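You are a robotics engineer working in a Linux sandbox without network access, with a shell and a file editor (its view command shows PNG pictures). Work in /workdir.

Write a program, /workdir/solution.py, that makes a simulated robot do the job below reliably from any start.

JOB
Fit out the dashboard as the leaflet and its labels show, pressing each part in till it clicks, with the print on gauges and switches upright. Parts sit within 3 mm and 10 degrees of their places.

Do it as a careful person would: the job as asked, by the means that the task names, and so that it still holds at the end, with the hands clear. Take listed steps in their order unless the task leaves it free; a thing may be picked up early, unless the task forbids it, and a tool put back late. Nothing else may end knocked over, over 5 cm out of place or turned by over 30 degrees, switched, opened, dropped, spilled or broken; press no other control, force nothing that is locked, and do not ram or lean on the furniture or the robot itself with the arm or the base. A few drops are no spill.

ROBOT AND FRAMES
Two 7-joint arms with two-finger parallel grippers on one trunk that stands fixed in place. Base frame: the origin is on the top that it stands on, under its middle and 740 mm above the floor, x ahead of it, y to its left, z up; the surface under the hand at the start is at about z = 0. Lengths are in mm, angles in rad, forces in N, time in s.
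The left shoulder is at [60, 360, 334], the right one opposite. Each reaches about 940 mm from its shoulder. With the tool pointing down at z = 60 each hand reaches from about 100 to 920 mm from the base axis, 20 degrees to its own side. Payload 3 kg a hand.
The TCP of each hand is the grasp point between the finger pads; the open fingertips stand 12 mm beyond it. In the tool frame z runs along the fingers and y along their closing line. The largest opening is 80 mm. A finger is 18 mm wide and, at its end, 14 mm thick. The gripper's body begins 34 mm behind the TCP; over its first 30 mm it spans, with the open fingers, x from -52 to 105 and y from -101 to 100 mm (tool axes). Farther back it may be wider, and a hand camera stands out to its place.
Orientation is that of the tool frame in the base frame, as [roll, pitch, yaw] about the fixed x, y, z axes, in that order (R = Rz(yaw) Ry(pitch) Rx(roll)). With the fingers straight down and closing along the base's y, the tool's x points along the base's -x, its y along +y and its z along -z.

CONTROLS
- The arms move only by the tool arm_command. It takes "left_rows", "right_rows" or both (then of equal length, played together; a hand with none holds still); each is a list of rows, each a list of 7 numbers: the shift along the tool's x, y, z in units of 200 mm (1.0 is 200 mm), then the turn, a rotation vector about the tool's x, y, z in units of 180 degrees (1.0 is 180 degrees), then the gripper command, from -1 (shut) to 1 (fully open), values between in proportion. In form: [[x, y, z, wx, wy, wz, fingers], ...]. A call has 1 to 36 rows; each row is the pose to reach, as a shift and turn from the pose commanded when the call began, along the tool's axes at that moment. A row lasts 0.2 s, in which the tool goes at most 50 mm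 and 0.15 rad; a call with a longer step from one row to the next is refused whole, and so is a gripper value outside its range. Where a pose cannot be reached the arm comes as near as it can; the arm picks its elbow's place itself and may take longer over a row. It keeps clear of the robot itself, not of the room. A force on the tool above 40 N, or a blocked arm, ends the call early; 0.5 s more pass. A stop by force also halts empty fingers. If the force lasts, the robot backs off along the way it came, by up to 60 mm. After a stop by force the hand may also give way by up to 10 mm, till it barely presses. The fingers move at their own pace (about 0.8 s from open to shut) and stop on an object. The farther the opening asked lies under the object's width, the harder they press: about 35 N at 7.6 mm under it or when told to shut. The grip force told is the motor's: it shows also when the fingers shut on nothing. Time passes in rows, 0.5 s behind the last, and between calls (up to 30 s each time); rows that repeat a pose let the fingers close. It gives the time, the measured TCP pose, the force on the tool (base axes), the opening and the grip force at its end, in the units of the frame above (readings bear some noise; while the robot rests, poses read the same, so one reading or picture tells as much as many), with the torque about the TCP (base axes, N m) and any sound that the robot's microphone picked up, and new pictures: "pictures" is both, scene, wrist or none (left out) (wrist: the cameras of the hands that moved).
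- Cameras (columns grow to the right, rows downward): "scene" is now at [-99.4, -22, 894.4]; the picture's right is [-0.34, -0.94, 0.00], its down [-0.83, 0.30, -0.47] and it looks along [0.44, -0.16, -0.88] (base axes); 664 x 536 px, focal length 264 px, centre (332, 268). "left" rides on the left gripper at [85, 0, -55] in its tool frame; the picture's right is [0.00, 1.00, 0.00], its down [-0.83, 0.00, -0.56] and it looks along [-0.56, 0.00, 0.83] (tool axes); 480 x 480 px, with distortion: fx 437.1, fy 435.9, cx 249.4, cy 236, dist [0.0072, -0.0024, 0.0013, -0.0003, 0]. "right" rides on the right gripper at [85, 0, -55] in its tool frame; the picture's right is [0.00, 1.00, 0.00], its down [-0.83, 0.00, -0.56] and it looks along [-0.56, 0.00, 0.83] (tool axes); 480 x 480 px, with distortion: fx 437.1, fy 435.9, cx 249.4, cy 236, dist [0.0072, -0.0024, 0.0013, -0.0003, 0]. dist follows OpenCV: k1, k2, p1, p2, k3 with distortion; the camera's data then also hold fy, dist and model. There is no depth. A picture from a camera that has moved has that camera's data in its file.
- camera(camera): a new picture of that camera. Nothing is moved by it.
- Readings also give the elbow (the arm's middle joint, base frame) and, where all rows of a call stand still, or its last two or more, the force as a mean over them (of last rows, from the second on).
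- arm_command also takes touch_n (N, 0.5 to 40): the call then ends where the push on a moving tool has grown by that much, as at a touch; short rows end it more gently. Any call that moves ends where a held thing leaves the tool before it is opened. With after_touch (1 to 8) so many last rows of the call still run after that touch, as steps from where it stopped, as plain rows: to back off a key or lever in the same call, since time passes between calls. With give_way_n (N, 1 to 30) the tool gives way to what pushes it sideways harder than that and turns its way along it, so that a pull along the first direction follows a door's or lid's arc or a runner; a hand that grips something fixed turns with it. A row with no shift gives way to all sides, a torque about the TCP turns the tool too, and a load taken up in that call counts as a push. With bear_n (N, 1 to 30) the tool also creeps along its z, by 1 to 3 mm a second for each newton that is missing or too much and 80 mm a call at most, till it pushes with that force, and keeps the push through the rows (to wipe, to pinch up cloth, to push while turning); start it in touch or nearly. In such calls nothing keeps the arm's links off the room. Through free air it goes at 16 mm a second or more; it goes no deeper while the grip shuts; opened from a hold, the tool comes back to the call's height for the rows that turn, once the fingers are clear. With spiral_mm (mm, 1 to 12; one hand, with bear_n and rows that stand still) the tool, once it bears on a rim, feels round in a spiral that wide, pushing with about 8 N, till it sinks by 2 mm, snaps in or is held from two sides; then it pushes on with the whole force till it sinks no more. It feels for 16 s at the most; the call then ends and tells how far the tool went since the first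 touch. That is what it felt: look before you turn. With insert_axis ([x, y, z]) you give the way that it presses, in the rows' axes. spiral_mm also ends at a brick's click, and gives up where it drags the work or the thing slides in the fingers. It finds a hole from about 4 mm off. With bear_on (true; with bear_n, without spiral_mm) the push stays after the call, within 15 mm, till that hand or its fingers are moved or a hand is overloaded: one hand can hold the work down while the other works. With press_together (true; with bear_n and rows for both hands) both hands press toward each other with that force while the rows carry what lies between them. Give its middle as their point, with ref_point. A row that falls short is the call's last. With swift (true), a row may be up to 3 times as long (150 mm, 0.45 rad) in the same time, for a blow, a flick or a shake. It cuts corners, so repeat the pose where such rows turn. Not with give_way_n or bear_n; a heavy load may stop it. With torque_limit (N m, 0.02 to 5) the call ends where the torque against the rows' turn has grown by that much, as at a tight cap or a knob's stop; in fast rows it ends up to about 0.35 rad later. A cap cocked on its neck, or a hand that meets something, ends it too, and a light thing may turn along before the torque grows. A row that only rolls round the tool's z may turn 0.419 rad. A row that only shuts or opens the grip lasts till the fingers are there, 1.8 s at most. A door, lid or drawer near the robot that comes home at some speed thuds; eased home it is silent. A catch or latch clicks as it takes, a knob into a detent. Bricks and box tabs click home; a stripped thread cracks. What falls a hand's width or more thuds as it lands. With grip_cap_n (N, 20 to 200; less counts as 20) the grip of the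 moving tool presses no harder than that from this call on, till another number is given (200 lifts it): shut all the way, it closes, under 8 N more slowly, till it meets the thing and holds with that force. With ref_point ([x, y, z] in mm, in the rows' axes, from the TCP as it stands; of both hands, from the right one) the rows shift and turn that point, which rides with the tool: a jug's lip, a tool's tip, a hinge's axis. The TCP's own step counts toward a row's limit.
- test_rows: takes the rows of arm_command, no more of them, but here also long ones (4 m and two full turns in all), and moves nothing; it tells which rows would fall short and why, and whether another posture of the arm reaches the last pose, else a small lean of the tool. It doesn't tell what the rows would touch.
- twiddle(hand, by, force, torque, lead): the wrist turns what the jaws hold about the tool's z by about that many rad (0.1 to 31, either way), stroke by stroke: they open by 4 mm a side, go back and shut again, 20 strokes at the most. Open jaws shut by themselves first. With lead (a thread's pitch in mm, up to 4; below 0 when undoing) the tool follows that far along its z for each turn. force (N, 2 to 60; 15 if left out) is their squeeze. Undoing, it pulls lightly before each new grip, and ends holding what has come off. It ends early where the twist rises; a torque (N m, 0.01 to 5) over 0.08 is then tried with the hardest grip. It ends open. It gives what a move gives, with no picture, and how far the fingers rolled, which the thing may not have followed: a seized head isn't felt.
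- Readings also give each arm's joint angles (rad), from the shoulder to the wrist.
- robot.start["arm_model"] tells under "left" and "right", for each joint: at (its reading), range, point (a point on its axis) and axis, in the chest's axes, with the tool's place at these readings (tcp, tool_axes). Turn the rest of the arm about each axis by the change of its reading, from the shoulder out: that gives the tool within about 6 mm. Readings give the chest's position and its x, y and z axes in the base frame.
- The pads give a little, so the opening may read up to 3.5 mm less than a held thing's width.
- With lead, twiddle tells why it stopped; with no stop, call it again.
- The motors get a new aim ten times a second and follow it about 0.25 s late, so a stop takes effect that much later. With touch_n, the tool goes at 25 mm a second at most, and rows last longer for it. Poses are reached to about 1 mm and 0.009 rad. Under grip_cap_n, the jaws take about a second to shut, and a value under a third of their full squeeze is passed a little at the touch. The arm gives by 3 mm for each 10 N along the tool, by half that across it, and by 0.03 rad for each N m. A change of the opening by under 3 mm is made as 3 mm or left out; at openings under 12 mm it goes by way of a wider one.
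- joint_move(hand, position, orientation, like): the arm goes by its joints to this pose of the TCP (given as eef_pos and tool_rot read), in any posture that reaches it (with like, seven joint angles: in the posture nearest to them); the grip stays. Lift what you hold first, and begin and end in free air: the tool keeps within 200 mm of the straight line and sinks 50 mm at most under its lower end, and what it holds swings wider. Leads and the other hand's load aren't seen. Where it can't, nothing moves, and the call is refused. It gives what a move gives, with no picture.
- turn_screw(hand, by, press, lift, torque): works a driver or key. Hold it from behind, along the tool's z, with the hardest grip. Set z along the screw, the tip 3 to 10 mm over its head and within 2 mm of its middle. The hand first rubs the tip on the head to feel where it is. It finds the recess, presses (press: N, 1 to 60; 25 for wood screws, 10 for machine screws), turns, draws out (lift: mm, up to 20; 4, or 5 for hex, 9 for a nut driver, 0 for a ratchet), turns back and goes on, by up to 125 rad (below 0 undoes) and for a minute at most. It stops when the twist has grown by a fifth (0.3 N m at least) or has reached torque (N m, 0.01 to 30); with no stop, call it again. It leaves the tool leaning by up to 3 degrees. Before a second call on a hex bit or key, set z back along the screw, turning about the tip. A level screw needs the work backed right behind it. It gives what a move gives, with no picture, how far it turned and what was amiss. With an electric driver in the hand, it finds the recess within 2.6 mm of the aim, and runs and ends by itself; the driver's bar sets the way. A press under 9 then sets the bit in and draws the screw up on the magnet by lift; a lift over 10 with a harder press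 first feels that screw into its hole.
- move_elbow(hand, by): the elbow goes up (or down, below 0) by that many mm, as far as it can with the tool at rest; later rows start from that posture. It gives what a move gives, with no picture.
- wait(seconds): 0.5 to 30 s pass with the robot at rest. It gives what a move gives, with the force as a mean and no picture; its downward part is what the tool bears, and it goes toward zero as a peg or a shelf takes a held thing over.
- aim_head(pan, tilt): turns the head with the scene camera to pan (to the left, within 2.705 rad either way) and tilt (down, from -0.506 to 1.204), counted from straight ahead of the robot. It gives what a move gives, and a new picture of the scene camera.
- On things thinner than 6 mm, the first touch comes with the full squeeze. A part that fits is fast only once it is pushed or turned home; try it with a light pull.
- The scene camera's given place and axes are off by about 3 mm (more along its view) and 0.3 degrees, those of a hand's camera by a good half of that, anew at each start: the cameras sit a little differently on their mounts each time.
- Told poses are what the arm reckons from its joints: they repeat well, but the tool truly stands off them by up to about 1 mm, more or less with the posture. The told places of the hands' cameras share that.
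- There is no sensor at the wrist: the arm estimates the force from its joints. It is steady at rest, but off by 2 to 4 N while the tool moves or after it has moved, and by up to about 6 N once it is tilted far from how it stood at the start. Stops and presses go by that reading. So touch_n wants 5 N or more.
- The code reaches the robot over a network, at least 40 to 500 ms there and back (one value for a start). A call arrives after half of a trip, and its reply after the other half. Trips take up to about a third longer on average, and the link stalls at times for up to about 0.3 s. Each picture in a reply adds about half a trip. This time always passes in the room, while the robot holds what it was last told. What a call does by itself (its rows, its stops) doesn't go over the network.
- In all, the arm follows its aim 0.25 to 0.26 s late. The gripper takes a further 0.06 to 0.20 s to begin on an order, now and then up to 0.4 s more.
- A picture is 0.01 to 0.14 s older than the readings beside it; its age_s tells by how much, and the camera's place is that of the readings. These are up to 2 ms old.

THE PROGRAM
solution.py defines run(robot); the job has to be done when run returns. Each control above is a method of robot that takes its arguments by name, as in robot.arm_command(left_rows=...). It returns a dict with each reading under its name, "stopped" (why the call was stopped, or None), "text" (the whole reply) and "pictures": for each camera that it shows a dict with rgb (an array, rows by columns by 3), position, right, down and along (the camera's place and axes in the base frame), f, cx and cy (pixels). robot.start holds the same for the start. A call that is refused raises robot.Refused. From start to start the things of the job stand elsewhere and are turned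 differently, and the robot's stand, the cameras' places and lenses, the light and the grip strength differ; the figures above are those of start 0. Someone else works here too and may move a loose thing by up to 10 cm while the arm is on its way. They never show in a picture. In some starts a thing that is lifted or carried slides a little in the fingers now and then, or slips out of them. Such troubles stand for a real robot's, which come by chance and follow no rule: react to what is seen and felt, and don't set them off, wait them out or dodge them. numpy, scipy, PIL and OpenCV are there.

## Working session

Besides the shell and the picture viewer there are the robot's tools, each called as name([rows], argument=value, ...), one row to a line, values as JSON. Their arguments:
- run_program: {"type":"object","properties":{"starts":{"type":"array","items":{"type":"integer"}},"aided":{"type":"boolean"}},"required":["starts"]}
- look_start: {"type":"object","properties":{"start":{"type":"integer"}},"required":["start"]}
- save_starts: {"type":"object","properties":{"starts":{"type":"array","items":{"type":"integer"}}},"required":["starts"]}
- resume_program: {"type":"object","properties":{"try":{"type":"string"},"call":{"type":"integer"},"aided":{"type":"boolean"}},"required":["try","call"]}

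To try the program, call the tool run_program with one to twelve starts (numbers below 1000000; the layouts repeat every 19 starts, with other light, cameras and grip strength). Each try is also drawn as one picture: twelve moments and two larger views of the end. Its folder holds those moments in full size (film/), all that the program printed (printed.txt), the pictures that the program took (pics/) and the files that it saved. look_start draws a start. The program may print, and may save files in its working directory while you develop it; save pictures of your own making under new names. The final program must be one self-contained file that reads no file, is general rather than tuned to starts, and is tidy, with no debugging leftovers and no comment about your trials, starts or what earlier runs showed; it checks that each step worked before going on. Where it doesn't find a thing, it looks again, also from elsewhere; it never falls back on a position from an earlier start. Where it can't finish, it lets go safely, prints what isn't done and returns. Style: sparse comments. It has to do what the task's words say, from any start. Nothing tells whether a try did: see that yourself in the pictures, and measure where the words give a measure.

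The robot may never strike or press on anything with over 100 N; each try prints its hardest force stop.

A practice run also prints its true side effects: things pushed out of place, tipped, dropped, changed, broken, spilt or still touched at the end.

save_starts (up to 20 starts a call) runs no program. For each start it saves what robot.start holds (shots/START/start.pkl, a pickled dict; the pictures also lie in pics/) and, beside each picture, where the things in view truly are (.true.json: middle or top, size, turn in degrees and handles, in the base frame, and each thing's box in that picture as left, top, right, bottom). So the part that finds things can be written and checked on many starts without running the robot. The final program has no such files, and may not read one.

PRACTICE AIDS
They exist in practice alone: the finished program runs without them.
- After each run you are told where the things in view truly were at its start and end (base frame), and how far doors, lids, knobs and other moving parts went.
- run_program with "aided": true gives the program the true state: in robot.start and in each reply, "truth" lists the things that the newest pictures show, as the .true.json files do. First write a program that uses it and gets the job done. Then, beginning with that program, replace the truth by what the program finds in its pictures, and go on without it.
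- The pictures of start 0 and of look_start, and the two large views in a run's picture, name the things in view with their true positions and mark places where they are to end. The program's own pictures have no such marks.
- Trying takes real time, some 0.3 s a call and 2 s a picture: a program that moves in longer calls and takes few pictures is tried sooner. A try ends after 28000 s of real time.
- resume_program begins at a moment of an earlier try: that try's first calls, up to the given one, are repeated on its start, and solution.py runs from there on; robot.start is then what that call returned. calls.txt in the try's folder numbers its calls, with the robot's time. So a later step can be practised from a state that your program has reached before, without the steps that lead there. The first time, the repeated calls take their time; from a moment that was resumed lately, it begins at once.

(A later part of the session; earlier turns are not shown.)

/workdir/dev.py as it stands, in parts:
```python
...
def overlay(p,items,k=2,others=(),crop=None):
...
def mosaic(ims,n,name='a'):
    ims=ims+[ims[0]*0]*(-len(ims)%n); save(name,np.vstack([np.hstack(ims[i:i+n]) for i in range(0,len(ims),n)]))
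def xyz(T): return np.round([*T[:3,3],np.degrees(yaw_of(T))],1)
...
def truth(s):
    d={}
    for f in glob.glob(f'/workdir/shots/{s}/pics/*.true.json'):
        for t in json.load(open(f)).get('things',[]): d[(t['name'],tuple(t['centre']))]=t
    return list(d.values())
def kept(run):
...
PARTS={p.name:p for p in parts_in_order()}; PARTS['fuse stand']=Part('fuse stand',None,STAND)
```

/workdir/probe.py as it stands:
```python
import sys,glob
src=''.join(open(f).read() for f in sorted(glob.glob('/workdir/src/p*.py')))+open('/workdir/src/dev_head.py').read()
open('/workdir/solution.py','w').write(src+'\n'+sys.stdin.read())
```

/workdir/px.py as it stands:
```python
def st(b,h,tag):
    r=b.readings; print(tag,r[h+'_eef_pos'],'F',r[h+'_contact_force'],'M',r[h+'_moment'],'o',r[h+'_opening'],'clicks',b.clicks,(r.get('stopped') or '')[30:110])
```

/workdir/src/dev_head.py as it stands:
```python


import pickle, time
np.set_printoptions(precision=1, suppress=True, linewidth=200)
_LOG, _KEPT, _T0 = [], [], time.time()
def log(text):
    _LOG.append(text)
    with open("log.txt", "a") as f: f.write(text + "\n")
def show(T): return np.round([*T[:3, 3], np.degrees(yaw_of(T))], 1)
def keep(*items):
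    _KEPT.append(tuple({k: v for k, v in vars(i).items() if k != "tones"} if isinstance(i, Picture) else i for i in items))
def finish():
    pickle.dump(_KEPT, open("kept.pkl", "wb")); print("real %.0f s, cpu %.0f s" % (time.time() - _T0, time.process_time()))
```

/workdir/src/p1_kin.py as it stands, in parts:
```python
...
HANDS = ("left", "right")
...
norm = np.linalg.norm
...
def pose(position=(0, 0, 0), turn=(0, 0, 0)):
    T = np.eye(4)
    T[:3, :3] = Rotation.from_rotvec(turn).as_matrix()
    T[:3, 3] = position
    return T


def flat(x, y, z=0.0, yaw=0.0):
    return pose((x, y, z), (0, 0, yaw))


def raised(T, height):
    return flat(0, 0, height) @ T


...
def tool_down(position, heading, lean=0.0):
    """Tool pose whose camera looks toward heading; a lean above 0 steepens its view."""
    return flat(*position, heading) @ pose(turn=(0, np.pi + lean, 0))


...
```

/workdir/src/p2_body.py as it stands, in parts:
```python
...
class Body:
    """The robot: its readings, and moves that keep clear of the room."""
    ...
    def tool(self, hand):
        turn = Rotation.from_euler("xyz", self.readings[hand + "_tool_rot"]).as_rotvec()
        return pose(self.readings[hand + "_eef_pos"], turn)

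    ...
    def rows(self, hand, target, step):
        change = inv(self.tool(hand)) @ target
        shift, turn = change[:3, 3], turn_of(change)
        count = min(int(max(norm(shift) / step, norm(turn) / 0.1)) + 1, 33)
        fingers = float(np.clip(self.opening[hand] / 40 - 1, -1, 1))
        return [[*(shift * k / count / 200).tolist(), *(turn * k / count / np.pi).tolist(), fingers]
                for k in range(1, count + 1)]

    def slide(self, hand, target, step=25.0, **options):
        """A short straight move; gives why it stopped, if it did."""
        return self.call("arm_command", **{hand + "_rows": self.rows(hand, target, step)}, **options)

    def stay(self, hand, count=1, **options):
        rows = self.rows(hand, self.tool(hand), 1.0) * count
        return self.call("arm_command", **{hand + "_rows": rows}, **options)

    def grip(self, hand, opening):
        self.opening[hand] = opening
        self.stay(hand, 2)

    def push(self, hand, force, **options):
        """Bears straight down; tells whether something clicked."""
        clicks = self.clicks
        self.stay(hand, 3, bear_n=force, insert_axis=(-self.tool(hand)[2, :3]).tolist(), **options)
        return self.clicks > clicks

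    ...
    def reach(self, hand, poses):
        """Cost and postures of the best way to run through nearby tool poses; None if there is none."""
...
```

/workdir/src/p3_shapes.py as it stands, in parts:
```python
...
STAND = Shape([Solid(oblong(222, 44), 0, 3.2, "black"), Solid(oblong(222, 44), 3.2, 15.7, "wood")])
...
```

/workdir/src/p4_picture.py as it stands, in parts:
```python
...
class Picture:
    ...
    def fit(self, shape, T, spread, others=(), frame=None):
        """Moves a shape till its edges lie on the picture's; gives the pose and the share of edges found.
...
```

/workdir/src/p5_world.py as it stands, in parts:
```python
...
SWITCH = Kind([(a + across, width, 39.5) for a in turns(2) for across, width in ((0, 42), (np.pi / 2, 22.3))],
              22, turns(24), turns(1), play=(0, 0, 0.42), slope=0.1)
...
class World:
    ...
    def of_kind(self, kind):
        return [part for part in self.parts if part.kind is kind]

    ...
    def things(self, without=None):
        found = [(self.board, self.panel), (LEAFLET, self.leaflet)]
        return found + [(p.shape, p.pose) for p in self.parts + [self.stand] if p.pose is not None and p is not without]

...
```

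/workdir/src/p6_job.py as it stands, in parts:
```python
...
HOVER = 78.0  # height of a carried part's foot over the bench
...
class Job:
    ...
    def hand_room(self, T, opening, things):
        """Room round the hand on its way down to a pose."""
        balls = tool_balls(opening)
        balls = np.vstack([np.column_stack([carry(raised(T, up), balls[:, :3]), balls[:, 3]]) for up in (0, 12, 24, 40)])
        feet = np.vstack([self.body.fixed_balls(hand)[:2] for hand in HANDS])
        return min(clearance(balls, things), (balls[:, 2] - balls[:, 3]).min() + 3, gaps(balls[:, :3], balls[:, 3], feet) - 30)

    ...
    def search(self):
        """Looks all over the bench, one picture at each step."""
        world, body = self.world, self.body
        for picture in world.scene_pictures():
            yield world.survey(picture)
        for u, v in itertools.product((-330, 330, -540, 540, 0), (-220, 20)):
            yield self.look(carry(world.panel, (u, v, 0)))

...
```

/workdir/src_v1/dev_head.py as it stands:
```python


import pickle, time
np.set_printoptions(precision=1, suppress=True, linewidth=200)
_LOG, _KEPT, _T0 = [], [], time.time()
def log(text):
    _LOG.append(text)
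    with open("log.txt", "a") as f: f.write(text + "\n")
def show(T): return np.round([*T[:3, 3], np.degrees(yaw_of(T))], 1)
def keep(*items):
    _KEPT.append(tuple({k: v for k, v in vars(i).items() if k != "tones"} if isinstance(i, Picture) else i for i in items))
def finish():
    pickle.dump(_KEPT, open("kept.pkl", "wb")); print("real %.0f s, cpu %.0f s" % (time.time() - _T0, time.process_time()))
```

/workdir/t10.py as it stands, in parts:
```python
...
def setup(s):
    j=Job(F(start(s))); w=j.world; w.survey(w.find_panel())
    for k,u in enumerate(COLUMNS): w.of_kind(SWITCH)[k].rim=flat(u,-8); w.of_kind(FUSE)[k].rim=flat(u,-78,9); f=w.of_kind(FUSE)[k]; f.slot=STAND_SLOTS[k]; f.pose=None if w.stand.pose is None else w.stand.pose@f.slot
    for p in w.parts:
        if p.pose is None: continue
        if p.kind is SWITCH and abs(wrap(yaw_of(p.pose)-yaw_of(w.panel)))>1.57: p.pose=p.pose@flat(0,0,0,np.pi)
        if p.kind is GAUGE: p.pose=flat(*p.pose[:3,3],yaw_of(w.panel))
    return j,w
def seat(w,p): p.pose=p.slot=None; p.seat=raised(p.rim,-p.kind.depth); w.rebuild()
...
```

resume_program(try="022_start38", call=339)

```text
start 38: the program ran to its end; ended at 531 s after 6 calls; force stops 1, the hardest at 40 N; side effects: dash outlet cap is still touched; picture: runs/023_start38/film.png
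truly, at the start (base frame, mm): fuel gauge middle [213.0, 57.0, 20.0], turned -62.0 degrees; volt gauge middle [365.0, -52.0, 20.0], turned -32.0 degrees; trim gauge middle [263.0, -12.0, 20.0], turned -48.0 degrees; rocker switch middle [310.0, -129.0, 18.0], turned -73.0 degrees; blade fuse middle [506.0, -614.0, 19.0], turned -12.0 degrees; rocker switch middle [245.0, -168.0, 18.0], turned -16.0 degrees; blade fuse middle [612.0, -636.0, 19.0], turned -12.0 degrees; rocker switch middle [236.0, -99.0, 18.0], turned -39.0 degrees; blade fuse middle [436.0, -599.0, 19.0], turned -12.0 degrees; rocker switch middle [155.0, -176.0, 18.0], turned -22.0 degrees; blade fuse middle [577.0, -629.0, 19.0], turned -12.0 degrees; rocker switch middle [166.0, -28.0, 18.0], turned -20.0 degrees; blade fuse middle [471.0, -607.0, 19.0], turned -12.0 degrees; rocker switch middle [71.0, -131.0, 18.0], turned -20.0 degrees; blade fuse middle [541.0, -621.0, 19.0], turned -12.0 degrees; fuse cover middle [638.0, -516.0, 13.0], turned -40.0 degrees
truly, at the end (base frame, mm): fuel gauge middle [425.0, -183.0, 36.0], turned -44.0 degrees; volt gauge middle [477.0, -235.0, 36.0], turned -45.0 degrees; trim gauge middle [528.0, -286.0, 36.0], turned -45.0 degrees; rocker switch middle [359.0, -221.0, 42.0], turned -45.0 degrees; rocker switch middle [386.0, -249.0, 42.0], turned -45.0 degrees; rocker switch middle [414.0, -276.0, 42.0], turned -45.0 degrees; rocker switch middle [441.0, -304.0, 42.0], turned -45.0 degrees; rocker switch middle [469.0, -332.0, 42.0], turned -45.0 degrees; rocker switch middle [496.0, -359.0, 42.0], turned -46.0 degrees; fuse cover middle [378.0, -340.0, 59.0], turned -45.0 degrees; power outlet middle [578.0, -334.0, 33.0], turned -46.0 degrees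; outlet cap middle [578.0, -334.0, 59.0], turned -76.0 degrees; stop button middle [529.0, -392.0, 42.0], turned -58.0 degrees; panel leaflet middle [678.0, -106.0, 133.0], turned -49.0 degrees; fuse stand middle [524.0, -618.0, 8.0], turned -12.0 degrees
start [579.9, -334.3, 67.9] F [-5.3, -1.3, 15.5] M [-0.22, -0.05, 0.02] o 30.2 clicks 0 
push [579.9, -334.3, 67.8] F [-9.5, -1.4, 25.1] M [-0.23, 0.0, 0.0] o 30.2 clicks 0 
time_s: 525.5
left_eef_pos: [668.2, -89.7, 337.4]
left_tool_rot: [3.098, 0.227, 1.316]
left_contact_force: [-1.6, 0.8, -2.4]
left_mean force: [-1.55, 0.85, -2.24]
left_moment: [-0.16, -0.23, 0.1]
left_opening: 47.8
left_finger_force: 0.1
left_joint angles: [0.653, 0.63, -0.093, 1.183, 0.272, 1.227, 
open [579.7, -334.3, 68.2] F [-0.8, -0.6, -1.3] M [-0.12, -0.26, 0.09] o 36.3 clicks 0 
up [578.5, -334.0, 77.5] F [-0.2, 0.7, -0.2] M [-0.13, -0.06, -0.12] o 36.3 clicks 0 
shut [578.8, -334.0, 78.4] F [0.5, 0.9, -0.2] M [-0.22, -0.09, 0.0] o 30.1 clicks 0
```

```bash
cd /workdir && (cat px.py; cat <<'E'
def tx(b): print([l[:200] for l in b.readings['text'].splitlines() if not l.startswith(('left_','chest','head p'))])
def run(robot):
    b=Body(robot); h='right'; st(b,h,'start'); b.opening[h]=0
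    b.push(h,26); st(b,h,'push'); tx(b)
    b.grip(h,36); st(b,h,'open'); tx(b)
    print(b.rows(h,raised(b.tool(h),22),10))
    b.slide(h,raised(b.tool(h),22),10); st(b,h,'up'); tx(b)
    b.stay(h,2); st(b,h,'stay')
E
) | python probe.py
```

```text
(no output)
```

resume_program(try="022_start38", call=339)

```text
start 38: the program ran to its end; ended at 530 s after 4 calls; force stops 0; side effects: none; picture: runs/024_start38/film.png
truly, at the start (base frame, mm): fuel gauge middle [213.0, 57.0, 20.0], turned -62.0 degrees; volt gauge middle [365.0, -52.0, 20.0], turned -32.0 degrees; trim gauge middle [263.0, -12.0, 20.0], turned -48.0 degrees; rocker switch middle [310.0, -129.0, 18.0], turned -73.0 degrees; blade fuse middle [506.0, -614.0, 19.0], turned -12.0 degrees; rocker switch middle [245.0, -168.0, 18.0], turned -16.0 degrees; blade fuse middle [612.0, -636.0, 19.0], turned -12.0 degrees; rocker switch middle [236.0, -99.0, 18.0], turned -39.0 degrees; blade fuse middle [436.0, -599.0, 19.0], turned -12.0 degrees; rocker switch middle [155.0, -176.0, 18.0], turned -22.0 degrees; blade fuse middle [577.0, -629.0, 19.0], turned -12.0 degrees; rocker switch middle [166.0, -28.0, 18.0], turned -20.0 degrees; blade fuse middle [471.0, -607.0, 19.0], turned -12.0 degrees; rocker switch middle [71.0, -131.0, 18.0], turned -20.0 degrees; blade fuse middle [541.0, -621.0, 19.0], turned -12.0 degrees; fuse cover middle [638.0, -516.0, 13.0], turned -40.0 degrees
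truly, at the end (base frame, mm): fuel gauge middle [425.0, -183.0, 36.0], turned -44.0 degrees; volt gauge middle [477.0, -235.0, 36.0], turned -45.0 degrees; trim gauge middle [528.0, -286.0, 36.0], turned -45.0 degrees; rocker switch middle [359.0, -221.0, 42.0], turned -45.0 degrees; rocker switch middle [386.0, -249.0, 42.0], turned -45.0 degrees; rocker switch middle [414.0, -276.0, 42.0], turned -45.0 degrees; rocker switch middle [441.0, -304.0, 42.0], turned -45.0 degrees; rocker switch middle [469.0, -332.0, 42.0], turned -45.0 degrees; rocker switch middle [496.0, -359.0, 42.0], turned -46.0 degrees; fuse cover middle [378.0, -340.0, 59.0], turned -45.0 degrees; power outlet middle [578.0, -334.0, 33.0], turned -46.0 degrees; outlet cap middle [579.0, -334.0, 58.0], turned -73.0 degrees; stop button middle [529.0, -392.0, 42.0], turned -58.0 degrees; panel leaflet middle [678.0, -106.0, 133.0], turned -49.0 degrees; fuse stand middle [524.0, -618.0, 8.0], turned -12.0 degrees
start [579.9, -334.3, 67.9] F [-5.3, -1.3, 15.5] M [-0.22, -0.05, 0.02] o 30.2 clicks 0 
push [579.9, -334.3, 67.8] F [-9.5, -1.4, 25.1] M [-0.23, 0.0, 0.0] o 30.2 clicks 0 
['time_s: 525.5', 'right_eef_pos: [579.9, -334.3, 67.8]', 'right_tool_rot: [3.14, 0.016, -1.312]', 'right_contact_force: [-9.5, -1.4, 25.1]', 'right_mean force: [-9.01, -1.37, 23.7]', 'right_moment: [-0.23, 0.0, 0.0]', 'right_opening: 30.2', 'right_finger_force: 38.7', 'right_joint angles: [0.037, 0.408, 0.012, 2.311, 0.024, 0.428, -1.805]', 'right_elbow: [261.0, -351.8, 591.0]', "right joints allow a turn about the tool's z of: [4.538, -2.618]", 'stops so far: 1, the hardest at 40 N']
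open [579.7, -334.3, 68.2] F [-0.8, -0.6, -1.3] M [-0.11, -0.27, 0.09] o 36.3 clicks 0 
['time_s: 527.9', 'right_eef_pos: [579.7, -334.3, 68.2]', 'right_tool_rot: [3.138, 0.016, -1.312]', 'right_contact_force: [-0.8, -0.6, -1.3]', 'right_mean force: [-0.81, -0.61, -1.14]', 'right_moment: [-0.11, -0.27, 0.09]', 'right_opening: 36.3', 'right_finger_force: 0.0', 'right_joint angles: [0.035, 0.405, 0.012, 2.313, 0.023, 0.429, -1.803]', 'right_elbow: [260.0, -351.9, 592.0]', "right joints allow a turn about the tool's z of: [4.538, -2.618]", 'stops so far: 1, the hardest at 40 N']
[[-0.0005866416358760299, 0.00013171348712319287, -0.03666173683273629, -4.046863111826845e-20, 8.539109865358605e-20, -2.315792332211263e-19, -0.09999999999999998], [-0.0011732832717520599, 0.00026342697424638575, -0.07332347366547258, -8.09372622365369e-20, 1.707821973071721e-19, -4.631584664422526e-19, -0.09999999999999998], [-0.0017599249076280898, 0.0003951404613695786, -0.10998521049820888, -1.2140589335480535e-19, 2.561732959607581e-19, -6.947376996633788e-19, -0.09999999999999998]]
up [578.5, -334.0, 77.5] F [-0.2, 0.7, -0.2] M [-0.13, -0.06, -0.12] o 36.3 clicks 0 
['time_s: 529.1', 'right_eef_pos: [578.5, -334.0, 77.5]', 'right_tool_rot: [3.138, 0.016, -1.312]', 'right_contact_force: [-0.2, 0.7, -0.2]', 'right_moment: [-0.13, -0.06, -0.12]', 'right_opening: 36.3', 'right_finger_force: 0.1', 'right_joint angles: [0.033, 0.38, 0.016, 2.32, 0.021, 0.449, -1.799]', 'right_elbow: [254.1, -351.9, 597.1]', "right joints allow a turn about the tool's z of: [4.538, -2.618]", 'stops so far: 1, the hardest at 40 N']
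stay [578.4, -334.1, 78.6] F [-0.1, 0.6, -0.4] M [-0.22, -0.09, -0.02] o 36.3 clicks 0
```

```bash
cd /workdir && for s in 38 39 42 44 47 48 50 51 53 54 55 56; do echo "=== $s"; grep -B1 -A1 -E "passed its limit|pop" runs/022_start$s/log.txt | grep -v "^--" | cut -c1-120 | head -12; done
```

```text
=== 38
  push 15 6.3 off [0.2 0.3] clicks 0
    ! arm_command stopped in row 2 (right hand): the force on the tool passed its limit at 40 N (the readings are from a
  push 26 7.5 off [ 0.3 -0.2] clicks 1
=== 39
  press 20 {}: top [ 0.3 -0.8  2.2] clicks False
    ! arm_command stopped in row 3 (left hand): the force on the tool passed its limit at 40 N (the readings are from af
  press 30 {}: top [ 0.2 -0.3  1.6] clicks True
=== 42
  hole 0.69 [ 0.1 -0.4 -0.1] aim [-0.1 -0.1  2.8] in 23.8 of 24.0 clicks 0
    ! arm_command stopped in row 3 (right hand): the force on the tool passed its limit at 40 N (the readings are from a
  press 20 {}: top [ 0.2 -0.4  0.9] clicks True
  spiral 22.9 off [-1.1  0.6] clicks 0
    ! arm_command stopped in row 3 (right hand): the force on the tool passed its limit at 40 N (the readings are from a
  press 20 {}: top [-0.3  0.5 -0.1] clicks True
=== 44
  hole 0.64 [ 1.  -0.4  0.3] aim [-0.  -0.   3.1] in 1.4 of 21.5 clicks 0
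    ! arm_command stopped in row 3 (right hand): the force on the tool passed its limit at 40 N (the readings are from a
  spiral 22.9 off [-0.7  0.1] clicks 0
=== 47
  hole 0.58 [ 0.7  0.7 -0.5] aim [0.1 0.1 2.9] in 1.4 of 21.5 clicks 0
    ! arm_command stopped in row 3 (right hand): the force on the tool passed its limit at 40 N (the readings are from a
  spiral 22.0 off [-0.8 -0.8] clicks 0
=== 48
  hole 0.63 [-0.1  0.4  0.5] aim [-0.1 -0.4  2.7] in 6.8 of 7.0 clicks 0
    ! arm_command stopped in row 2 (right hand): the force on the tool passed its limit at 40 N (the readings are from a
  push 15 8.7 off [0.6 0.3] clicks 0
=== 50
=== 51
  hole 0.71 [ 0.3  0.5 -0. ] aim [0.3 0.2 3.9] in 24.7 of 24.0 clicks 0
    ! arm_command stopped in row 3 (right hand): the force on the tool passed its limit at 40 N (the readings are from a
  press 20 {}: top [0.2 0.3 0.9] clicks True
=== 53
  press 20 {}: top [ 0.7 -0.   1.1] clicks False
    ! arm_command stopped in row 2 (right hand): the force on the tool passed its limit at 40 N (the readings are from a
  press 30 {}: top [ 0.2 -0.3  0.6] clicks True
  push 26 5.6 off [-0.5  0.5] clicks 1
    ! arm_command heard: pop
=== 54
=== 55
  spiral 21.6 off [-0.4 -0.1] clicks 1
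    ! arm_command heard: pop
  see fuse stand like 0.92 found 1.00 at [ 465.3 -601.     0.7  -38.7] moved 1.9
  hole 0.44 [0.8 1.  0.3] aim [0.3 0.4 3.3] in 0.6 of 20.0 clicks 0
    ! arm_command stopped in row 3 (right hand): the force on the tool passed its limit at 40 N (the readings are from a
  spiral 21.8 off [-1.5 -0.1] clicks 0
=== 56
  hole 0.75 [ 0.1 -0.9 -0. ] aim [ 0.6 -0.9  3.3] in 1.4 of 24.0 clicks 0
    ! arm_command stopped in row 3 (right hand): the force on the tool passed its limit at 40 N (the readings are from a
  spiral 24.3 off [0.  0.6] clicks 0
```

```bash
cd /workdir && for s in 53 55; do echo "=== $s"; grep -B8 -A4 -E "pop" runs/022_start$s/log.txt | cut -c1-170; done; grep -n "ANCHOR" -A7 runs/022_start56/log.txt | grep -v "  see" | cut -c1-200 | head -30
```

```text
=== 53
outlet cap: t 778 right cost 1.3 head 150 lean -0 skew  
  see outlet cap like 0.90 found 0.99 at [ 720.7 -443.4    1.6  -45.3] moved 0.6
  grip 29.3 of 30 off [ 0.4 -0.1  0. ] 
  hand 0.68 [-0.1  0.1  1. ] [-0.   0.7 -0. ] slid 0.61 [5.8 0.2 0.9] [ -0.1 -13.2   0.1] width 29.3
  hole 0.63 [1.1 0.8 0.3] aim [-0.6 -0.1  3.2] in 1.0 of 7.0 clicks 0
  spiral 4.9 off [-0.5  0.2] clicks 0
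  push 15 5.4 off [-0.4  0.4] clicks 0
  push 26 5.6 off [-0.5  0.5] clicks 1
    ! arm_command heard: pop
=== 55
  push 26 22.0 off [-0.4 -0.6] clicks 1
    drift right [0.38, -0.13, -0.44, 0.06, -0.3, 0.08, 0.21]
PUMP switch: t 310 right cost 6.3 head 90 lean 36 skew  
  see PUMP switch like 0.91 found 0.85 at [  58.7 -163.2    0.3  -25.1] moved 0.7
  grip 23.7 of 22.3 off [-0.7 -0.2 -0.1] 
  hand 0.72 [-0.3  0.5  0.3] [ 0.1 -0.  -0.1] slid 0.71 [-0.6  0.5  0.5] [ 0.1 -0.  -0.2] width 23.7
  hole 0.87 [ 0.3  1.4 -0.2] aim [-0.1  0.5  2.9] in 0.8 of 16.0 clicks 0
  spiral 21.6 off [-0.4 -0.1] clicks 1
    ! arm_command heard: pop
  see fuse stand like 0.92 found 1.00 at [ 465.3 -601.     0.7  -38.7] moved 1.9
  stand ['red', 'yellow', 'tan', 'green', 'blue', 'purple']
5 A fuse: t 348 right cost 5.3 head 360 lean 24 skew  
  see fuse stand like 0.88 found 1.00 at [ 465.4 -600.3    0.8  -38.8] moved 0.7
60:ANCHOR switch: t 218 left cost 4.3 head 270 lean -12 skew  
62:ANCHOR switch: t 225 left cost 6.8 head 90 lean 36 skew  
64-  grip 23.8 of 22.3 off [-0.2  0.5  0.1] 
65-  hand 0.66 [-0.4  0.2  0.4] [-0.   0.1  0. ] slid 0.85 [0.8 0.2 1.9] [-0.1 -8.1 -0. ] width 21.6 SLID
66-  hole 0.85 [ 1.  -0.7 -0. ] aim [ 0.2 -0.1  3.1] in -0.3 of 17.5 clicks 0
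67-  spiral 6.9 off [-0.4  6.7] clicks 0
68-  press 20 {}: top [ 0.3 -0.3 15. ] clicks False
69-  press 30 {}: top [ 0.4 -0.4 14.9] clicks False
70-  press 30 {'spiral_mm': 2}: top [ 0.2  7.2 12.5] clicks False
71:TROUBLE the ANCHOR switch did not click (call 149)
72-BILGE switch: t 290 left cost 1.7 head 270 lean -0 skew  
74-  grip 21.6 of 22.3 off [-0.4  0.6  0.2] 
75-  hand 0.69 [-0.5  0.5  0.1] [-0.1  0.6 -0.3] slid 0.74 [-0.6  0.6  0.2] [-0.2  0.8 -0.8] width 21.6
76-  hole 0.79 [ 1.9 -0.3 -0.5] aim [0.5 0.8 3.6] in 1.0 of 22.0 clicks 0
77-  spiral 19.9 off [-0.9 -0.8] clicks 0
78-  push 15 20.5 off [-0.4 -0.8] clicks 0
```

```bash
cd /workdir && grep -n -E "VOLTS" runs/022_start51/log.txt | cut -c1-150 | head -30; echo; grep -n -E "PUMP" runs/022_start53/log.txt | cut -c1-150 | head -24; echo; grep -n -B3 -A1 "told apart" runs/022_start38/log.txt | cut -c1-150 | head -24; echo;  grep -n -E "PUMP" runs/022_start47/log.txt | cut -c1-150 | head
```

```text
19:VOLTS gauge: t 63 right cost 1.6 head 240 lean -0 skew  
20:  see VOLTS gauge like 0.82 found 0.95 at [359.4 -62.2  -1.1 -45. ] moved 1.9
21:VOLTS gauge: t 65 right cost 1.6 head 240 lean -0 skew  
22:  see VOLTS gauge like 0.58 found 0.94 at [359.5 -61.7  -0.8 -45. ] moved 0.5
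25:TROUBLE the fingers missed the VOLTS gauge (call 41)
26:VOLTS gauge: t 78 right cost 1.5 head 240 lean -0 skew  
27:  LOST VOLTS gauge at [359.5 -61.7  -0.8 -70.7]
32:  see VOLTS gauge like 0.81 found 0.99 at [311.7 -21.5  -3.4 -45. ] 
33:VOLTS gauge: t 85 left cost 1.8 head 360 lean -0 skew  
34:  LOST VOLTS gauge at [311.7 -21.5  -3.4 -76.9]
38:  see VOLTS gauge like 0.84 found 1.00 at [312.2 -21.6  -3.4 -45. ] 
39:VOLTS gauge: t 94 left cost 1.8 head 360 lean -0 skew  
40:  LOST VOLTS gauge at [312.2 -21.6  -3.4 -77.7]
45:  see VOLTS gauge like 0.82 found 1.00 at [312.1 -22.   -3.4 -45. ] 
46:VOLTS gauge: t 100 left cost 1.7 head 360 lean -0 skew  
47:  LOST VOLTS gauge at [312.1 -22.   -3.4 -78.1]
51:  see VOLTS gauge like 0.84 found 1.00 at [311.8 -21.6  -3.6 -45. ] 
52:VOLTS gauge: t 108 left cost 1.8 head 360 lean -0 skew  
53:  LOST VOLTS gauge at [311.8 -21.6  -3.6 -78.1]
58:  see VOLTS gauge like 0.82 found 1.00 at [311.9 -22.1  -3.3 -45. ] 
59:VOLTS gauge: t 115 left cost 1.7 head 360 lean -0 skew  
60:  LOST VOLTS gauge at [311.9 -22.1  -3.3 -78.6]
63:  see VOLTS gauge like 0.75 found 0.85 at [311.5 -22.5  -0.8 -45. ] 

54:  see PUMP switch like 0.87 found 0.84 at [ 111.3 -222.9    0.3  -56.4] moved 2.4
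58:  see PUMP switch like 0.89 found 0.86 at [ 111.2 -223.1   -0.   -56.4] moved 0.2
89:PUMP switch: t 354 right cost 7.5 head 90 lean 56 skew  
90:  LOST PUMP switch at [ 111.2 -223.1   -0.   -56.4]
91:  see PUMP switch like 0.90 found 0.91 at [ 110.9 -223.    -0.   -55.8] 
92:PUMP switch: t 367 right cost 7.4 head 90 lean 56 skew  
93:  LOST PUMP switch at [ 110.9 -223.    -0.   -55.8]
94:  see PUMP switch like 0.90 found 0.91 at [ 110.7 -222.6   -0.1  -55.7] 
95:PUMP switch: t 381 right cost 7.4 head 90 lean 56 skew  
96:  LOST PUMP switch at [ 110.7 -222.6   -0.1  -55.7]
97:  see PUMP switch like 0.90 found 0.91 at [ 110.4 -222.9   -0.1  -55.6] 
98:PUMP switch: t 397 right cost 7.5 head 90 lean 56 skew  
99:  LOST PUMP switch at [ 110.4 -222.9   -0.1  -55.6]
100:  see PUMP switch like 0.90 found 0.91 at [ 110.4 -222.7   -0.   -55.7] 
101:PUMP switch: t 415 right cost 7.5 head 90 lean 56 skew  
102:  LOST PUMP switch at [ 110.4 -222.7   -0.   -55.7]
103:  see PUMP switch like 0.91 found 0.91 at [ 110.5 -223.1   -0.   -55.7] 
104:PUMP switch: t 434 right cost 7.3 head 90 lean 56 skew  
105:  LOST PUMP switch at [ 110.5 -223.1   -0.   -55.7]
106:  see PUMP switch like 0.90 found 0.93 at [ 110.7 -222.8   -0.1  -55.8] 
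107:PUMP switch: t 450 right cost 7.4 head 90 lean 56 skew  
108:  LOST PUMP switch at [ 110.7 -222.8   -0.1  -55.8]
109:  see PUMP switch like 0.90 found 0.91 at [ 110.4 -223.1   -0.   -55.6] 
110:PUMP switch: t 464 right cost 7.5 head 90 lean 56 skew  

89-  hole 0.87 [ 0.6 -0.7  0.3] aim [0.3 0.7 3.8] in 14.8 of 19.0 clicks 0
90-  press 20 {}: top [ 1.3  0.2 -0.1] clicks True
91-  see fuse stand like 0.89 found 1.00 at [ 523.9 -616.3    2.5  -11.7] moved 1.4
92:TROUBLE the fuses cannot be told apart (call 220)
93-  see fuse stand like 0.89 found 1.00 at [ 523.8 -616.3    2.5  -11.7] moved 0.1
94:TROUBLE the fuses cannot be told apart (call 221)
95-  see fuse stand like 0.89 found 1.00 at [ 523.8 -616.3    2.4  -11.7] moved 0.0
96:TROUBLE the fuses cannot be told apart (call 222)
97-  see fuse stand like 0.89 found 1.00 at [ 523.8 -616.3    2.4  -11.7] moved 0.0
98:TROUBLE the fuses cannot be told apart (call 223)
99-  see fuse stand like 0.89 found 1.00 at [ 523.8 -616.3    2.5  -11.7] moved 0.0
100:TROUBLE the fuses cannot be told apart (call 224)
101-  see fuse stand like 0.89 found 1.00 at [ 523.9 -616.3    2.5  -11.7] moved 0.0
102:TROUBLE the fuses cannot be told apart (call 225)
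103-  see fuse stand like 0.89 found 1.00 at [ 523.8 -616.3    2.4  -11.7] moved 0.0
104:TROUBLE the fuses cannot be told apart (call 226)
105-  see fuse stand like 0.89 found 1.00 at [ 523.8 -616.3    2.4  -11.7] moved 0.0
106:TROUBLE the fuses cannot be told apart (call 227)
107-  see fuse stand like 0.89 found 1.00 at [ 523.8 -616.3    2.5  -11.7] moved 0.0
108:TROUBLE the fuses cannot be told apart (call 228)
109-  see fuse stand like 0.89 found 1.00 at [ 523.9 -616.3    2.4  -11.7] moved 0.0
110:TROUBLE the fuses cannot be told apart (call 229)
111-  see fuse stand like 0.89 found 1.00 at [ 523.8 -616.3    2.4  -11.7] moved 0.0
112:TROUBLE the fuses cannot be told apart (call 230)

70:PUMP switch: t 316 left cost 26.4 head 360 lean -33 skew [0.0, 0.0, -0.42] RELAY
71:  see PUMP switch like 0.86 found 0.85 at [ 102.4 -248.    -1.3  -68.1] moved 1.1
72:TROUBLE the PUMP switch is out of reach (call 176)
73:  see PUMP switch like 0.91 found 0.87 at [ 102.5 -247.1    0.   -68.4] 
74:TROUBLE the PUMP switch is out of reach (call 181)
75:  see PUMP switch like 0.91 found 0.87 at [ 102.6 -247.2    0.   -68.3] 
76:TROUBLE the PUMP switch is out of reach (call 182)
77:  see PUMP switch like 0.91 found 0.86 at [ 102.6 -247.2    0.   -68.1] 
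78:TROUBLE the PUMP switch is out of reach (call 183)
79:  see PUMP switch like 0.91 found 0.88 at [ 102.5 -247.2    0.   -68.4] 
```

```bash
cd /workdir && cat > t20.py <<'E'
from dev import *
ims=[]
for run,name,n in (('022_start51','VOLTS gauge',1),('022_start53','PUMP switch',1)):
    K=[k for k in kept(run) if k[0]=='lost' and k[1]==name]
    k=K[n]; p=k[2]; im=overlay(p,[(PARTS[name].shape,k[3])],1); im[p.clear==0]//=2; ims.append(im)
    print(name,[(round(l,2),xyz(T)) for l,T in p.search(PARTS[name].shape,np.eye(4),k[3][:3,3],22,PARTS[name].kind.yaws-.785)], p.fit(PARTS[name].shape,k[3],np.array([3,3,1.5,0,0,.05]))[1])
K=[k for k in kept('022_start38') if k[0]=='see' and k[1]=='fuse stand']
k=K[3]; p=k[2]; im=overlay(p,[(STAND,k[3])],1); im[p.clear==0]//=2; ims.append(im)
mosaic(ims,3)
E
python t20.py
```

```text
VOLTS gauge [(np.float32(0.32), array([310.1, -21.5,   0. , -45. ])), (np.float32(0.32), array([297.2, -50.5,   0. , -45. ])), (np.float32(0.26), array([303.6, -23.1,   0. , -45. ]))] 0.8660728
PUMP switch [] 0.0
```

View /workdir/v/a.png

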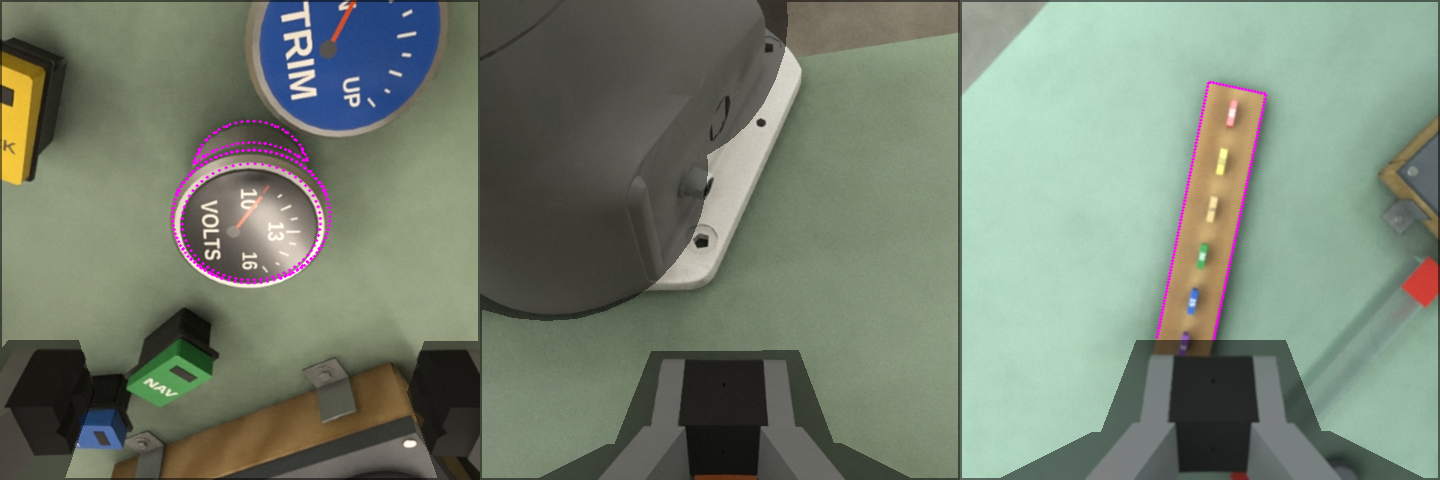

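```bash
cd /workdir && grep -h -A4 "skew \[" runs/02[0-2]*/log.txt | grep -v "  see" | cut -c1-190 | head -50; cat t10.py; grep -n -E "barred|refused|unlike" runs/022*/log.txt | cut -c1-260 | head
```

```text
ANCHOR switch: t 171 right cost 14.2 head 180 lean 12 skew [0.0, 0.0, 0.42] 
  LOST ANCHOR switch at [ 695.5 -444.     0.    75. ]
--
PUMP switch: t 316 left cost 26.4 head 360 lean -33 skew [0.0, 0.0, -0.42] RELAY
TROUBLE the PUMP switch is out of reach (call 176)
TROUBLE the PUMP switch is out of reach (call 181)
--
10 A fuse: t 374 right cost 20.9 head 360 lean 48 skew [-0.26, 0.0, 0.0] 
  grip 11.5 of 5 off [-4.   1.1  4. ] stopped in row 8 (right hand): the force on the tool changed
TROUBLE the fingers missed the 10 A fuse (call 226)
10 A fuse: t 391 right cost 20.2 head 360 lean 48 skew [-0.26, 0.0, 0.0] 
  grip 12.3 of 5 off [-4.2  1.6  4.3] stopped in row 8 (right hand): the force on the tool changed
TROUBLE the fingers missed the 10 A fuse (call 232)
10 A fuse: t 400 right cost 20.2 head 360 lean 48 skew [-0.26, 0.0, 0.0] 
  grip 12.3 of 5 off [-3.8  2.3  4.3] stopped in row 8 (right hand): the force on the tool changed
TROUBLE the fingers missed the 10 A fuse (call 238)
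10 A fuse: t 409 right cost 20.2 head 360 lean 48 skew [-0.26, 0.0, 0.0] 
  grip 12.3 of 5 off [-4.1  1.8  4.1] stopped in row 8 (right hand): the force on the tool changed
TROUBLE the fingers missed the 10 A fuse (call 244)
10 A fuse: t 418 right cost 20.1 head 360 lean 48 skew [-0.26, 0.0, 0.0] 
  grip 12.0 of 5 off [-4.3  1.2  4.5] stopped in row 8 (right hand): the force on the tool changed
TROUBLE the fingers missed the 10 A fuse (call 250)
10 A fuse: t 427 right cost 20.1 head 360 lean 48 skew [-0.26, 0.0, 0.0] 
  grip 12.0 of 5 off [-4.1  1.6  4.3] stopped in row 8 (right hand): the force on the tool changed
TROUBLE the fingers missed the 10 A fuse (call 256)
10 A fuse: t 436 right cost 20.1 head 360 lean 48 skew [-0.26, 0.0, 0.0] 
  grip 12.0 of 5 off [-3.7  1.9  4. ] stopped in row 8 (right hand): the force on the tool changed
TROUBLE the fingers missed the 10 A fuse (call 262)
10 A fuse: t 446 right cost 20.1 head 360 lean 48 skew [-0.26, 0.0, 0.0] 
  grip 11.8 of 5 off [-3.7  2.4  4.6] stopped in row 8 (right hand): the force on the tool changed
TROUBLE the fingers missed the 10 A fuse (call 268)
15 A fuse: t 455 right cost 3.5 head 360 lean -0 skew  
--
HORN switch: t 262 left cost 20.7 head 90 lean -33 skew [0.0, 0.0, 0.42] RELAY
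HORN switch: t 272 left cost 12.5 head 270 lean -33 skew [0.0, 0.0, 0.42] 
  grip 0.0 of 22.3 off [ 9.1 -0.4 14.2] 
    drift left [-0.58, 0.61, 0.59, -0.09, -1.55, 0.71, 1.01]
TROUBLE the fingers missed the HORN switch (call 164)
HORN switch: t 288 left cost 13.2 head 270 lean -33 skew [0.0, 0.0, 0.42] 
  barred left hand would fall short: row 4 (row 4: the arm would meet the robot's body; short by 7.0 mm and 0.0 rad; no clear posture reaches the last pose from here; it does with the tool t
HORN switch: t 295 left cost 13.8 head 270 lean -33 skew [0.0, 0.0, 0.21] 
  grip 23.9 of 22.3 off [ 0.  -0.3 -0. ] 
  hand 0.21 [ 0.   0.3 -0.2] [-0.   0.   0.1] slid 0.51 [ 1.1 -0.3 -6.7] [ 0.6 10.4 -0.5] width 23.6 SLID
  hole 0.83 [-0.7 -0.4 -1. ] aim [0.1 0.4 2.6] in -1.4 of 0 clicks 0
from dev import *
class F(Fake):
    def camera(s,camera): return s.start
def setup(s):
    j=Job(F(start(s))); w=j.world; w.survey(w.find_panel())
    for k,u in enumerate(COLUMNS): w.of_kind(SWITCH)[k].rim=flat(u,-8); w.of_kind(FUSE)[k].rim=flat(u,-78,9); f=w.of_kind(FUSE)[k]; f.slot=STAND_SLOTS[k]; f.pose=None if w.stand.pose is None else w.stand.pose@f.slot
    for p in w.parts:
        if p.pose is None: continue
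        if p.kind is SWITCH and abs(wrap(yaw_of(p.pose)-yaw_of(w.panel)))>1.57: p.pose=p.pose@flat(0,0,0,np.pi)
        if p.kind is GAUGE: p.pose=flat(*p.pose[:3,3],yaw_of(w.panel))
    return j,w
def seat(w,p): p.pose=p.slot=None; p.seat=raised(p.rim,-p.kind.depth); w.rebuild()
def tell(plan,seated): return ' %s%s%d/%d%s:%.0f'%('' if seated else 'R',plan[1].hand[0],(np.degrees(yaw_of(plan[1].grasp))+180.5)%360,np.round(np.degrees(np.arcsin(plan[1].grasp[2,0]))),turn_of(plan[1].skew).round(2).tolist() if norm(turn_of(plan[1].skew)) else '',plan[0])
if __name__=='__main__':
  for s in map(int,sys.argv[1:]):
    j,w=setup(s); line=''
    for p in w.parts:
        t=time.time()
        if p.pose is None: line+=' [?]'; continue
        plan,seated=j.plan(p)
        line+=tell(plan,seated) if plan else ' [X %s %s]'%(p.name,xyz(p.pose))
        if time.time()-t>4: line+='(%.0fs)'%(time.time()-t)
        seat(w,p)
    print(s,line,flush=True)
runs/022_start47/log.txt:25:    unlike right [-0.54, -0.0, 0.54, 0.0, -0.01, -0.0, 0.01]
runs/022_start48/log.txt:74:  barred right hand would fall short: row 4 (row 4: joint 4 at its end (1 is at the shoulder); short by 12.0 mm and 0.0 rad; another posture of the arm reaches the last pose)
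runs/022_start48/log.txt:77:  barred right hand would fall short: row 3, 4, 5, 6, 7, 8 (row 3: joint 4 at its end (1 is at the shoulder); short by 6.0 mm and 0.0 rad; another posture of the arm reaches the last pose)
runs/022_start51/log.txt:13:    unlike right [0.78, -0.0, -0.78, 0.01, -0.01, -0.01, 0.01]
runs/022_start51/log.txt:101:  barred left hand would fall short: row 4 (row 4: the arm would meet the robot's body; short by 7.0 mm and 0.0 rad; no clear posture reaches the last pose from here; it does with the tool turned by [-0.122, -
runs/022_start53/log.txt:22:    unlike right [-0.51, 0.01, 0.51, -0.0, 0.0, 0.0, 0.0]
runs/022_start54/log.txt:74:  barred left hand would fall short: row 7, 8 (row 7: the arm would meet the robot's body; short by 10.0 mm and 0.0 rad; another posture of the arm reaches the last pose)
```

```bash
cd /workdir && sed -n 92,125p runs/022_start51/log.txt | cut -c1-230; cat > t21.py <<'E'
from t10 import *
import glob
# true starts of all layouts: which switches lie near the bases
for s in range(19):
    T=[t for t in truth(s) if 'rocker' in t['name'] or 'stand' in t['name']]
    c=np.array([t['centre'][:2] for t in T]); d=norm(c-(60,-360),axis=1); m=norm(c,axis=1)
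    st=[t for t in T if 'stand' in t['name']]
    print(s,'base',c[d.argmin()].round(),round(d.min()),T[d.argmin()].get('yaw_deg',T[d.argmin()].get('turn')),'mast',c[m.argmin()].round(),round(m.min()),'stand',st and (np.round(st[0]['centre'][:2]),st[0].get('yaw_deg',st[0].get('turn'))))
print(T[0])
E
python t21.py
```

```text
HORN switch: t 262 left cost 20.7 head 90 lean -33 skew [0.0, 0.0, 0.42] RELAY
  see HORN switch like 0.90 found 0.74 at [ 125.4 -254.9   -0.8  -58.6] moved 1.8
HORN switch: t 272 left cost 12.5 head 270 lean -33 skew [0.0, 0.0, 0.42] 
  see HORN switch like 0.85 found 0.78 at [ 125.1 -255.    -1.4  -58.8] moved 0.3
  grip 0.0 of 22.3 off [ 9.1 -0.4 14.2] 
    drift left [-0.58, 0.61, 0.59, -0.09, -1.55, 0.71, 1.01]
TROUBLE the fingers missed the HORN switch (call 164)
HORN switch: t 288 left cost 13.2 head 270 lean -33 skew [0.0, 0.0, 0.42] 
  see HORN switch like 0.84 found 0.77 at [ 125.1 -255.    -1.3  -58.8] moved 0.1
  barred left hand would fall short: row 4 (row 4: the arm would meet the robot's body; short by 7.0 mm and 0.0 rad; no clear posture reaches the last pose from here; it does with the tool turned by [-0.122, -
HORN switch: t 295 left cost 13.8 head 270 lean -33 skew [0.0, 0.0, 0.21] 
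  see HORN switch like 0.87 found 0.78 at [ 124.7 -255.    -1.2  -58.8] moved 0.4
  grip 23.9 of 22.3 off [ 0.  -0.3 -0. ] 
  hand 0.21 [ 0.   0.3 -0.2] [-0.   0.   0.1] slid 0.51 [ 1.1 -0.3 -6.7] [ 0.6 10.4 -0.5] width 23.6 SLID
  hole 0.83 [-0.7 -0.4 -1. ] aim [0.1 0.4 2.6] in -1.4 of 0 clicks 0
  spiral 0.7 off [-0.3  1.4] clicks 0
  hand 0.56 [-0.3 -0.1 -0.1] [ 0.1 -0.  -0.1] slid 0.58 [-0.5  0.1  0.2] [ 0.3  0.3 -0.3] width 23.6
  hole 0.83 [-0.8 -0.3 -1. ] aim [-0.3  0.3  2.4] in -0.9 of 0 clicks 0
  spiral 0.9 off [0.2 0.5] clicks 0
  hand 0.55 [0.1 0.6 0.1] [0. 0. 0.] slid 0.59 [1.  0.8 4.2] [ 0.1  3.6 -0.2] width 23.6
  hole 0.82 [-0.7 -0.6 -0.8] aim [-0.1  0.2  3.3] in -0.4 of 0 clicks 0
  spiral 4.5 off [-0.3  3. ] clicks 0
  press 20 {}: top [ 0.2 -1.1  1.6] clicks False
  press 30 {}: top [ 0.4 -1.6  0.6] clicks True
DECK switch: t 383 right cost 3.0 head 90 lean 12 skew  
  see DECK switch like 0.96 found 0.78 at [221.8  -4.9   0.4 -10.3] moved 1.5
  grip 21.3 of 22.3 off [-0.5 -0.2  0.1] 
  hand 0.75 [-0.3  0.5  0.3] [ 0.1  0.2 -0.1] slid 0.80 [-0.6  0.6  0.6] [ 0.2 -0.1 -0.1] width 21.3
  hole 0.81 [-0.1 -0.1  0.2] aim [ 0.4 -0.4  2.9] in 18.7 of 19.0 clicks 0
  press 20 {}: top [ 0.9 -0.5 -0.8] clicks True
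PUMP switch: t 422 right cost 4.4 head 90 lean 24 skew  
  see PUMP switch like 0.92 found 0.76 at [ 152.3 -123.1    0.4  -24.7] moved 2.0
  grip 21.3 of 22.3 off [ 0.1 -0.6  0.8] 
  hand 0.76 [-0.6  0.6  0.2] [-0.   0.3 -0.1] slid 0.75 [-0.7  0.6  0.3] [-0.1  0.4 -0.2] width 21.3
0 base [ 155. -176.] 207 None mast [  71. -131.] 149 stand []
1 base [  73. -165.] 195 None mast [135. -39.] 141 stand []
2 base [ 205. -353.] 145 None mast [ 165. -160.] 230 stand []
3 base [ 203. -348.] 144 None mast [130. -57.] 142 stand []
4 base [ 213. -355.] 153 None mast [135. -48.] 143 stand []
5 base [ 166. -165.] 222 None mast [177. -33.] 180 stand []
6 base [ 109. -225.] 144 None mast [ 115. -109.] 158 stand []
7 base [ 175. -263.] 150 None mast [ 150. -137.] 203 stand []
8 base [ 116. -227.] 144 None mast [149. -12.] 149 stand []
9 base [ 102. -247.] 121 None mast [ 165. -127.] 208 stand (array([ 532., -632.]), None)
10 base [ 113. -175.] 192 None mast [  79. -124.] 147 stand []
11 base [ 229. -324.] 173 None mast [  90. -145.] 171 stand []
12 base [374. 474.] 891 None mast [374. 474.] 604 stand []
13 base [ 126. -256.] 123 None mast [ 152. -123.] 196 stand (array([ 485., -600.]), None)
14 base [ 199. -281.] 160 None mast [  74. -179.] 194 stand []
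15 base [ 111. -223.] 146 None mast [228. -10.] 228 stand []
16 base [ 102. -221.] 145 None mast [  69. -147.] 162 stand []
17 base [  59. -163.] 197 None mast [  59. -163.] 173 stand []
18 base [ 201. -321.] 146 None mast [ 151. -143.] 208 stand []
{'name': 'rocker switch', 'centre': [294.0, -163.0, 18.0], 'size': [25.0, 47.0, 36.0], 'yaw': -44.0, 'tilt': 0, 'foot_top_z': [0.0, 37.0]}
```

```bash
cd /workdir && cat > t22.py <<'E'
from t10 import *
j,w=setup(9)
p=[p for p in w.of_kind(SWITCH) if p.pose is not None and norm(p.pose[:2,3]-(102,-247))<25][0]
for q in w.parts:
    if q is p: break
    seat(w,q)
p.pose=flat(102.5,-247.2,0,np.radians(-68.3)); print(p.name)
b=j.body
for hand in HANDS:
  print(hand)
  for lean in (-45,-33,-24,-12,0,12,24,36,48,56,65):
    row=''
    for hd in range(0,360,10):
        g=flat(0,0,0,np.radians(hd))@tool_down((0,0,39.5),0,np.radians(lean)); T=p.pose@g
        r=j.reach(hand,raised(T,HOVER),T)
        wd=42 if (hd+45)%180<90 else 22.3
        row+='.' if not r else '#' if j.hand_room(T,wd+11,w.things(p))>1 else 'o' if j.hand_room(T,wd+11,[])>1 else 'f'
    print('%4d'%lean,' '.join(row[i:i+9] for i in range(0,36,9)))
E
python t22.py
```

```text
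PUMP switch
left
 -45 ......... ......... ......... .........
 -33 ......... ......... ......... .........
 -24 ......... ......... ......... .........
 -12 ......... ......... ......... .........
   0 ......... ......... ......... .........
  12 ......... ......... ......... .........
  24 ......... ......... ......... .........
  36 ......... ......... ......... .........
  48 ......... ......... ......... .........
  56 ......... .ffff#f.. ......... .........
  65 ......... fffff#... ......... .........
right
 -45 ......... ......... ......... .........
 -33 ......... ......... ......... .........
 -24 ......... ......... ......... .........
 -12 ......... ......... ......... .........
   0 ......... ......... ......... .........
  12 ......... ......... ......... .........
  24 ......... ......... ......... .........
  36 ......... ......... ......... .........
  48 ......... ......... ......... .........
  56 ......... fffff#fff ......... .........
  65 ......... fffff#f.. ......... .........
```

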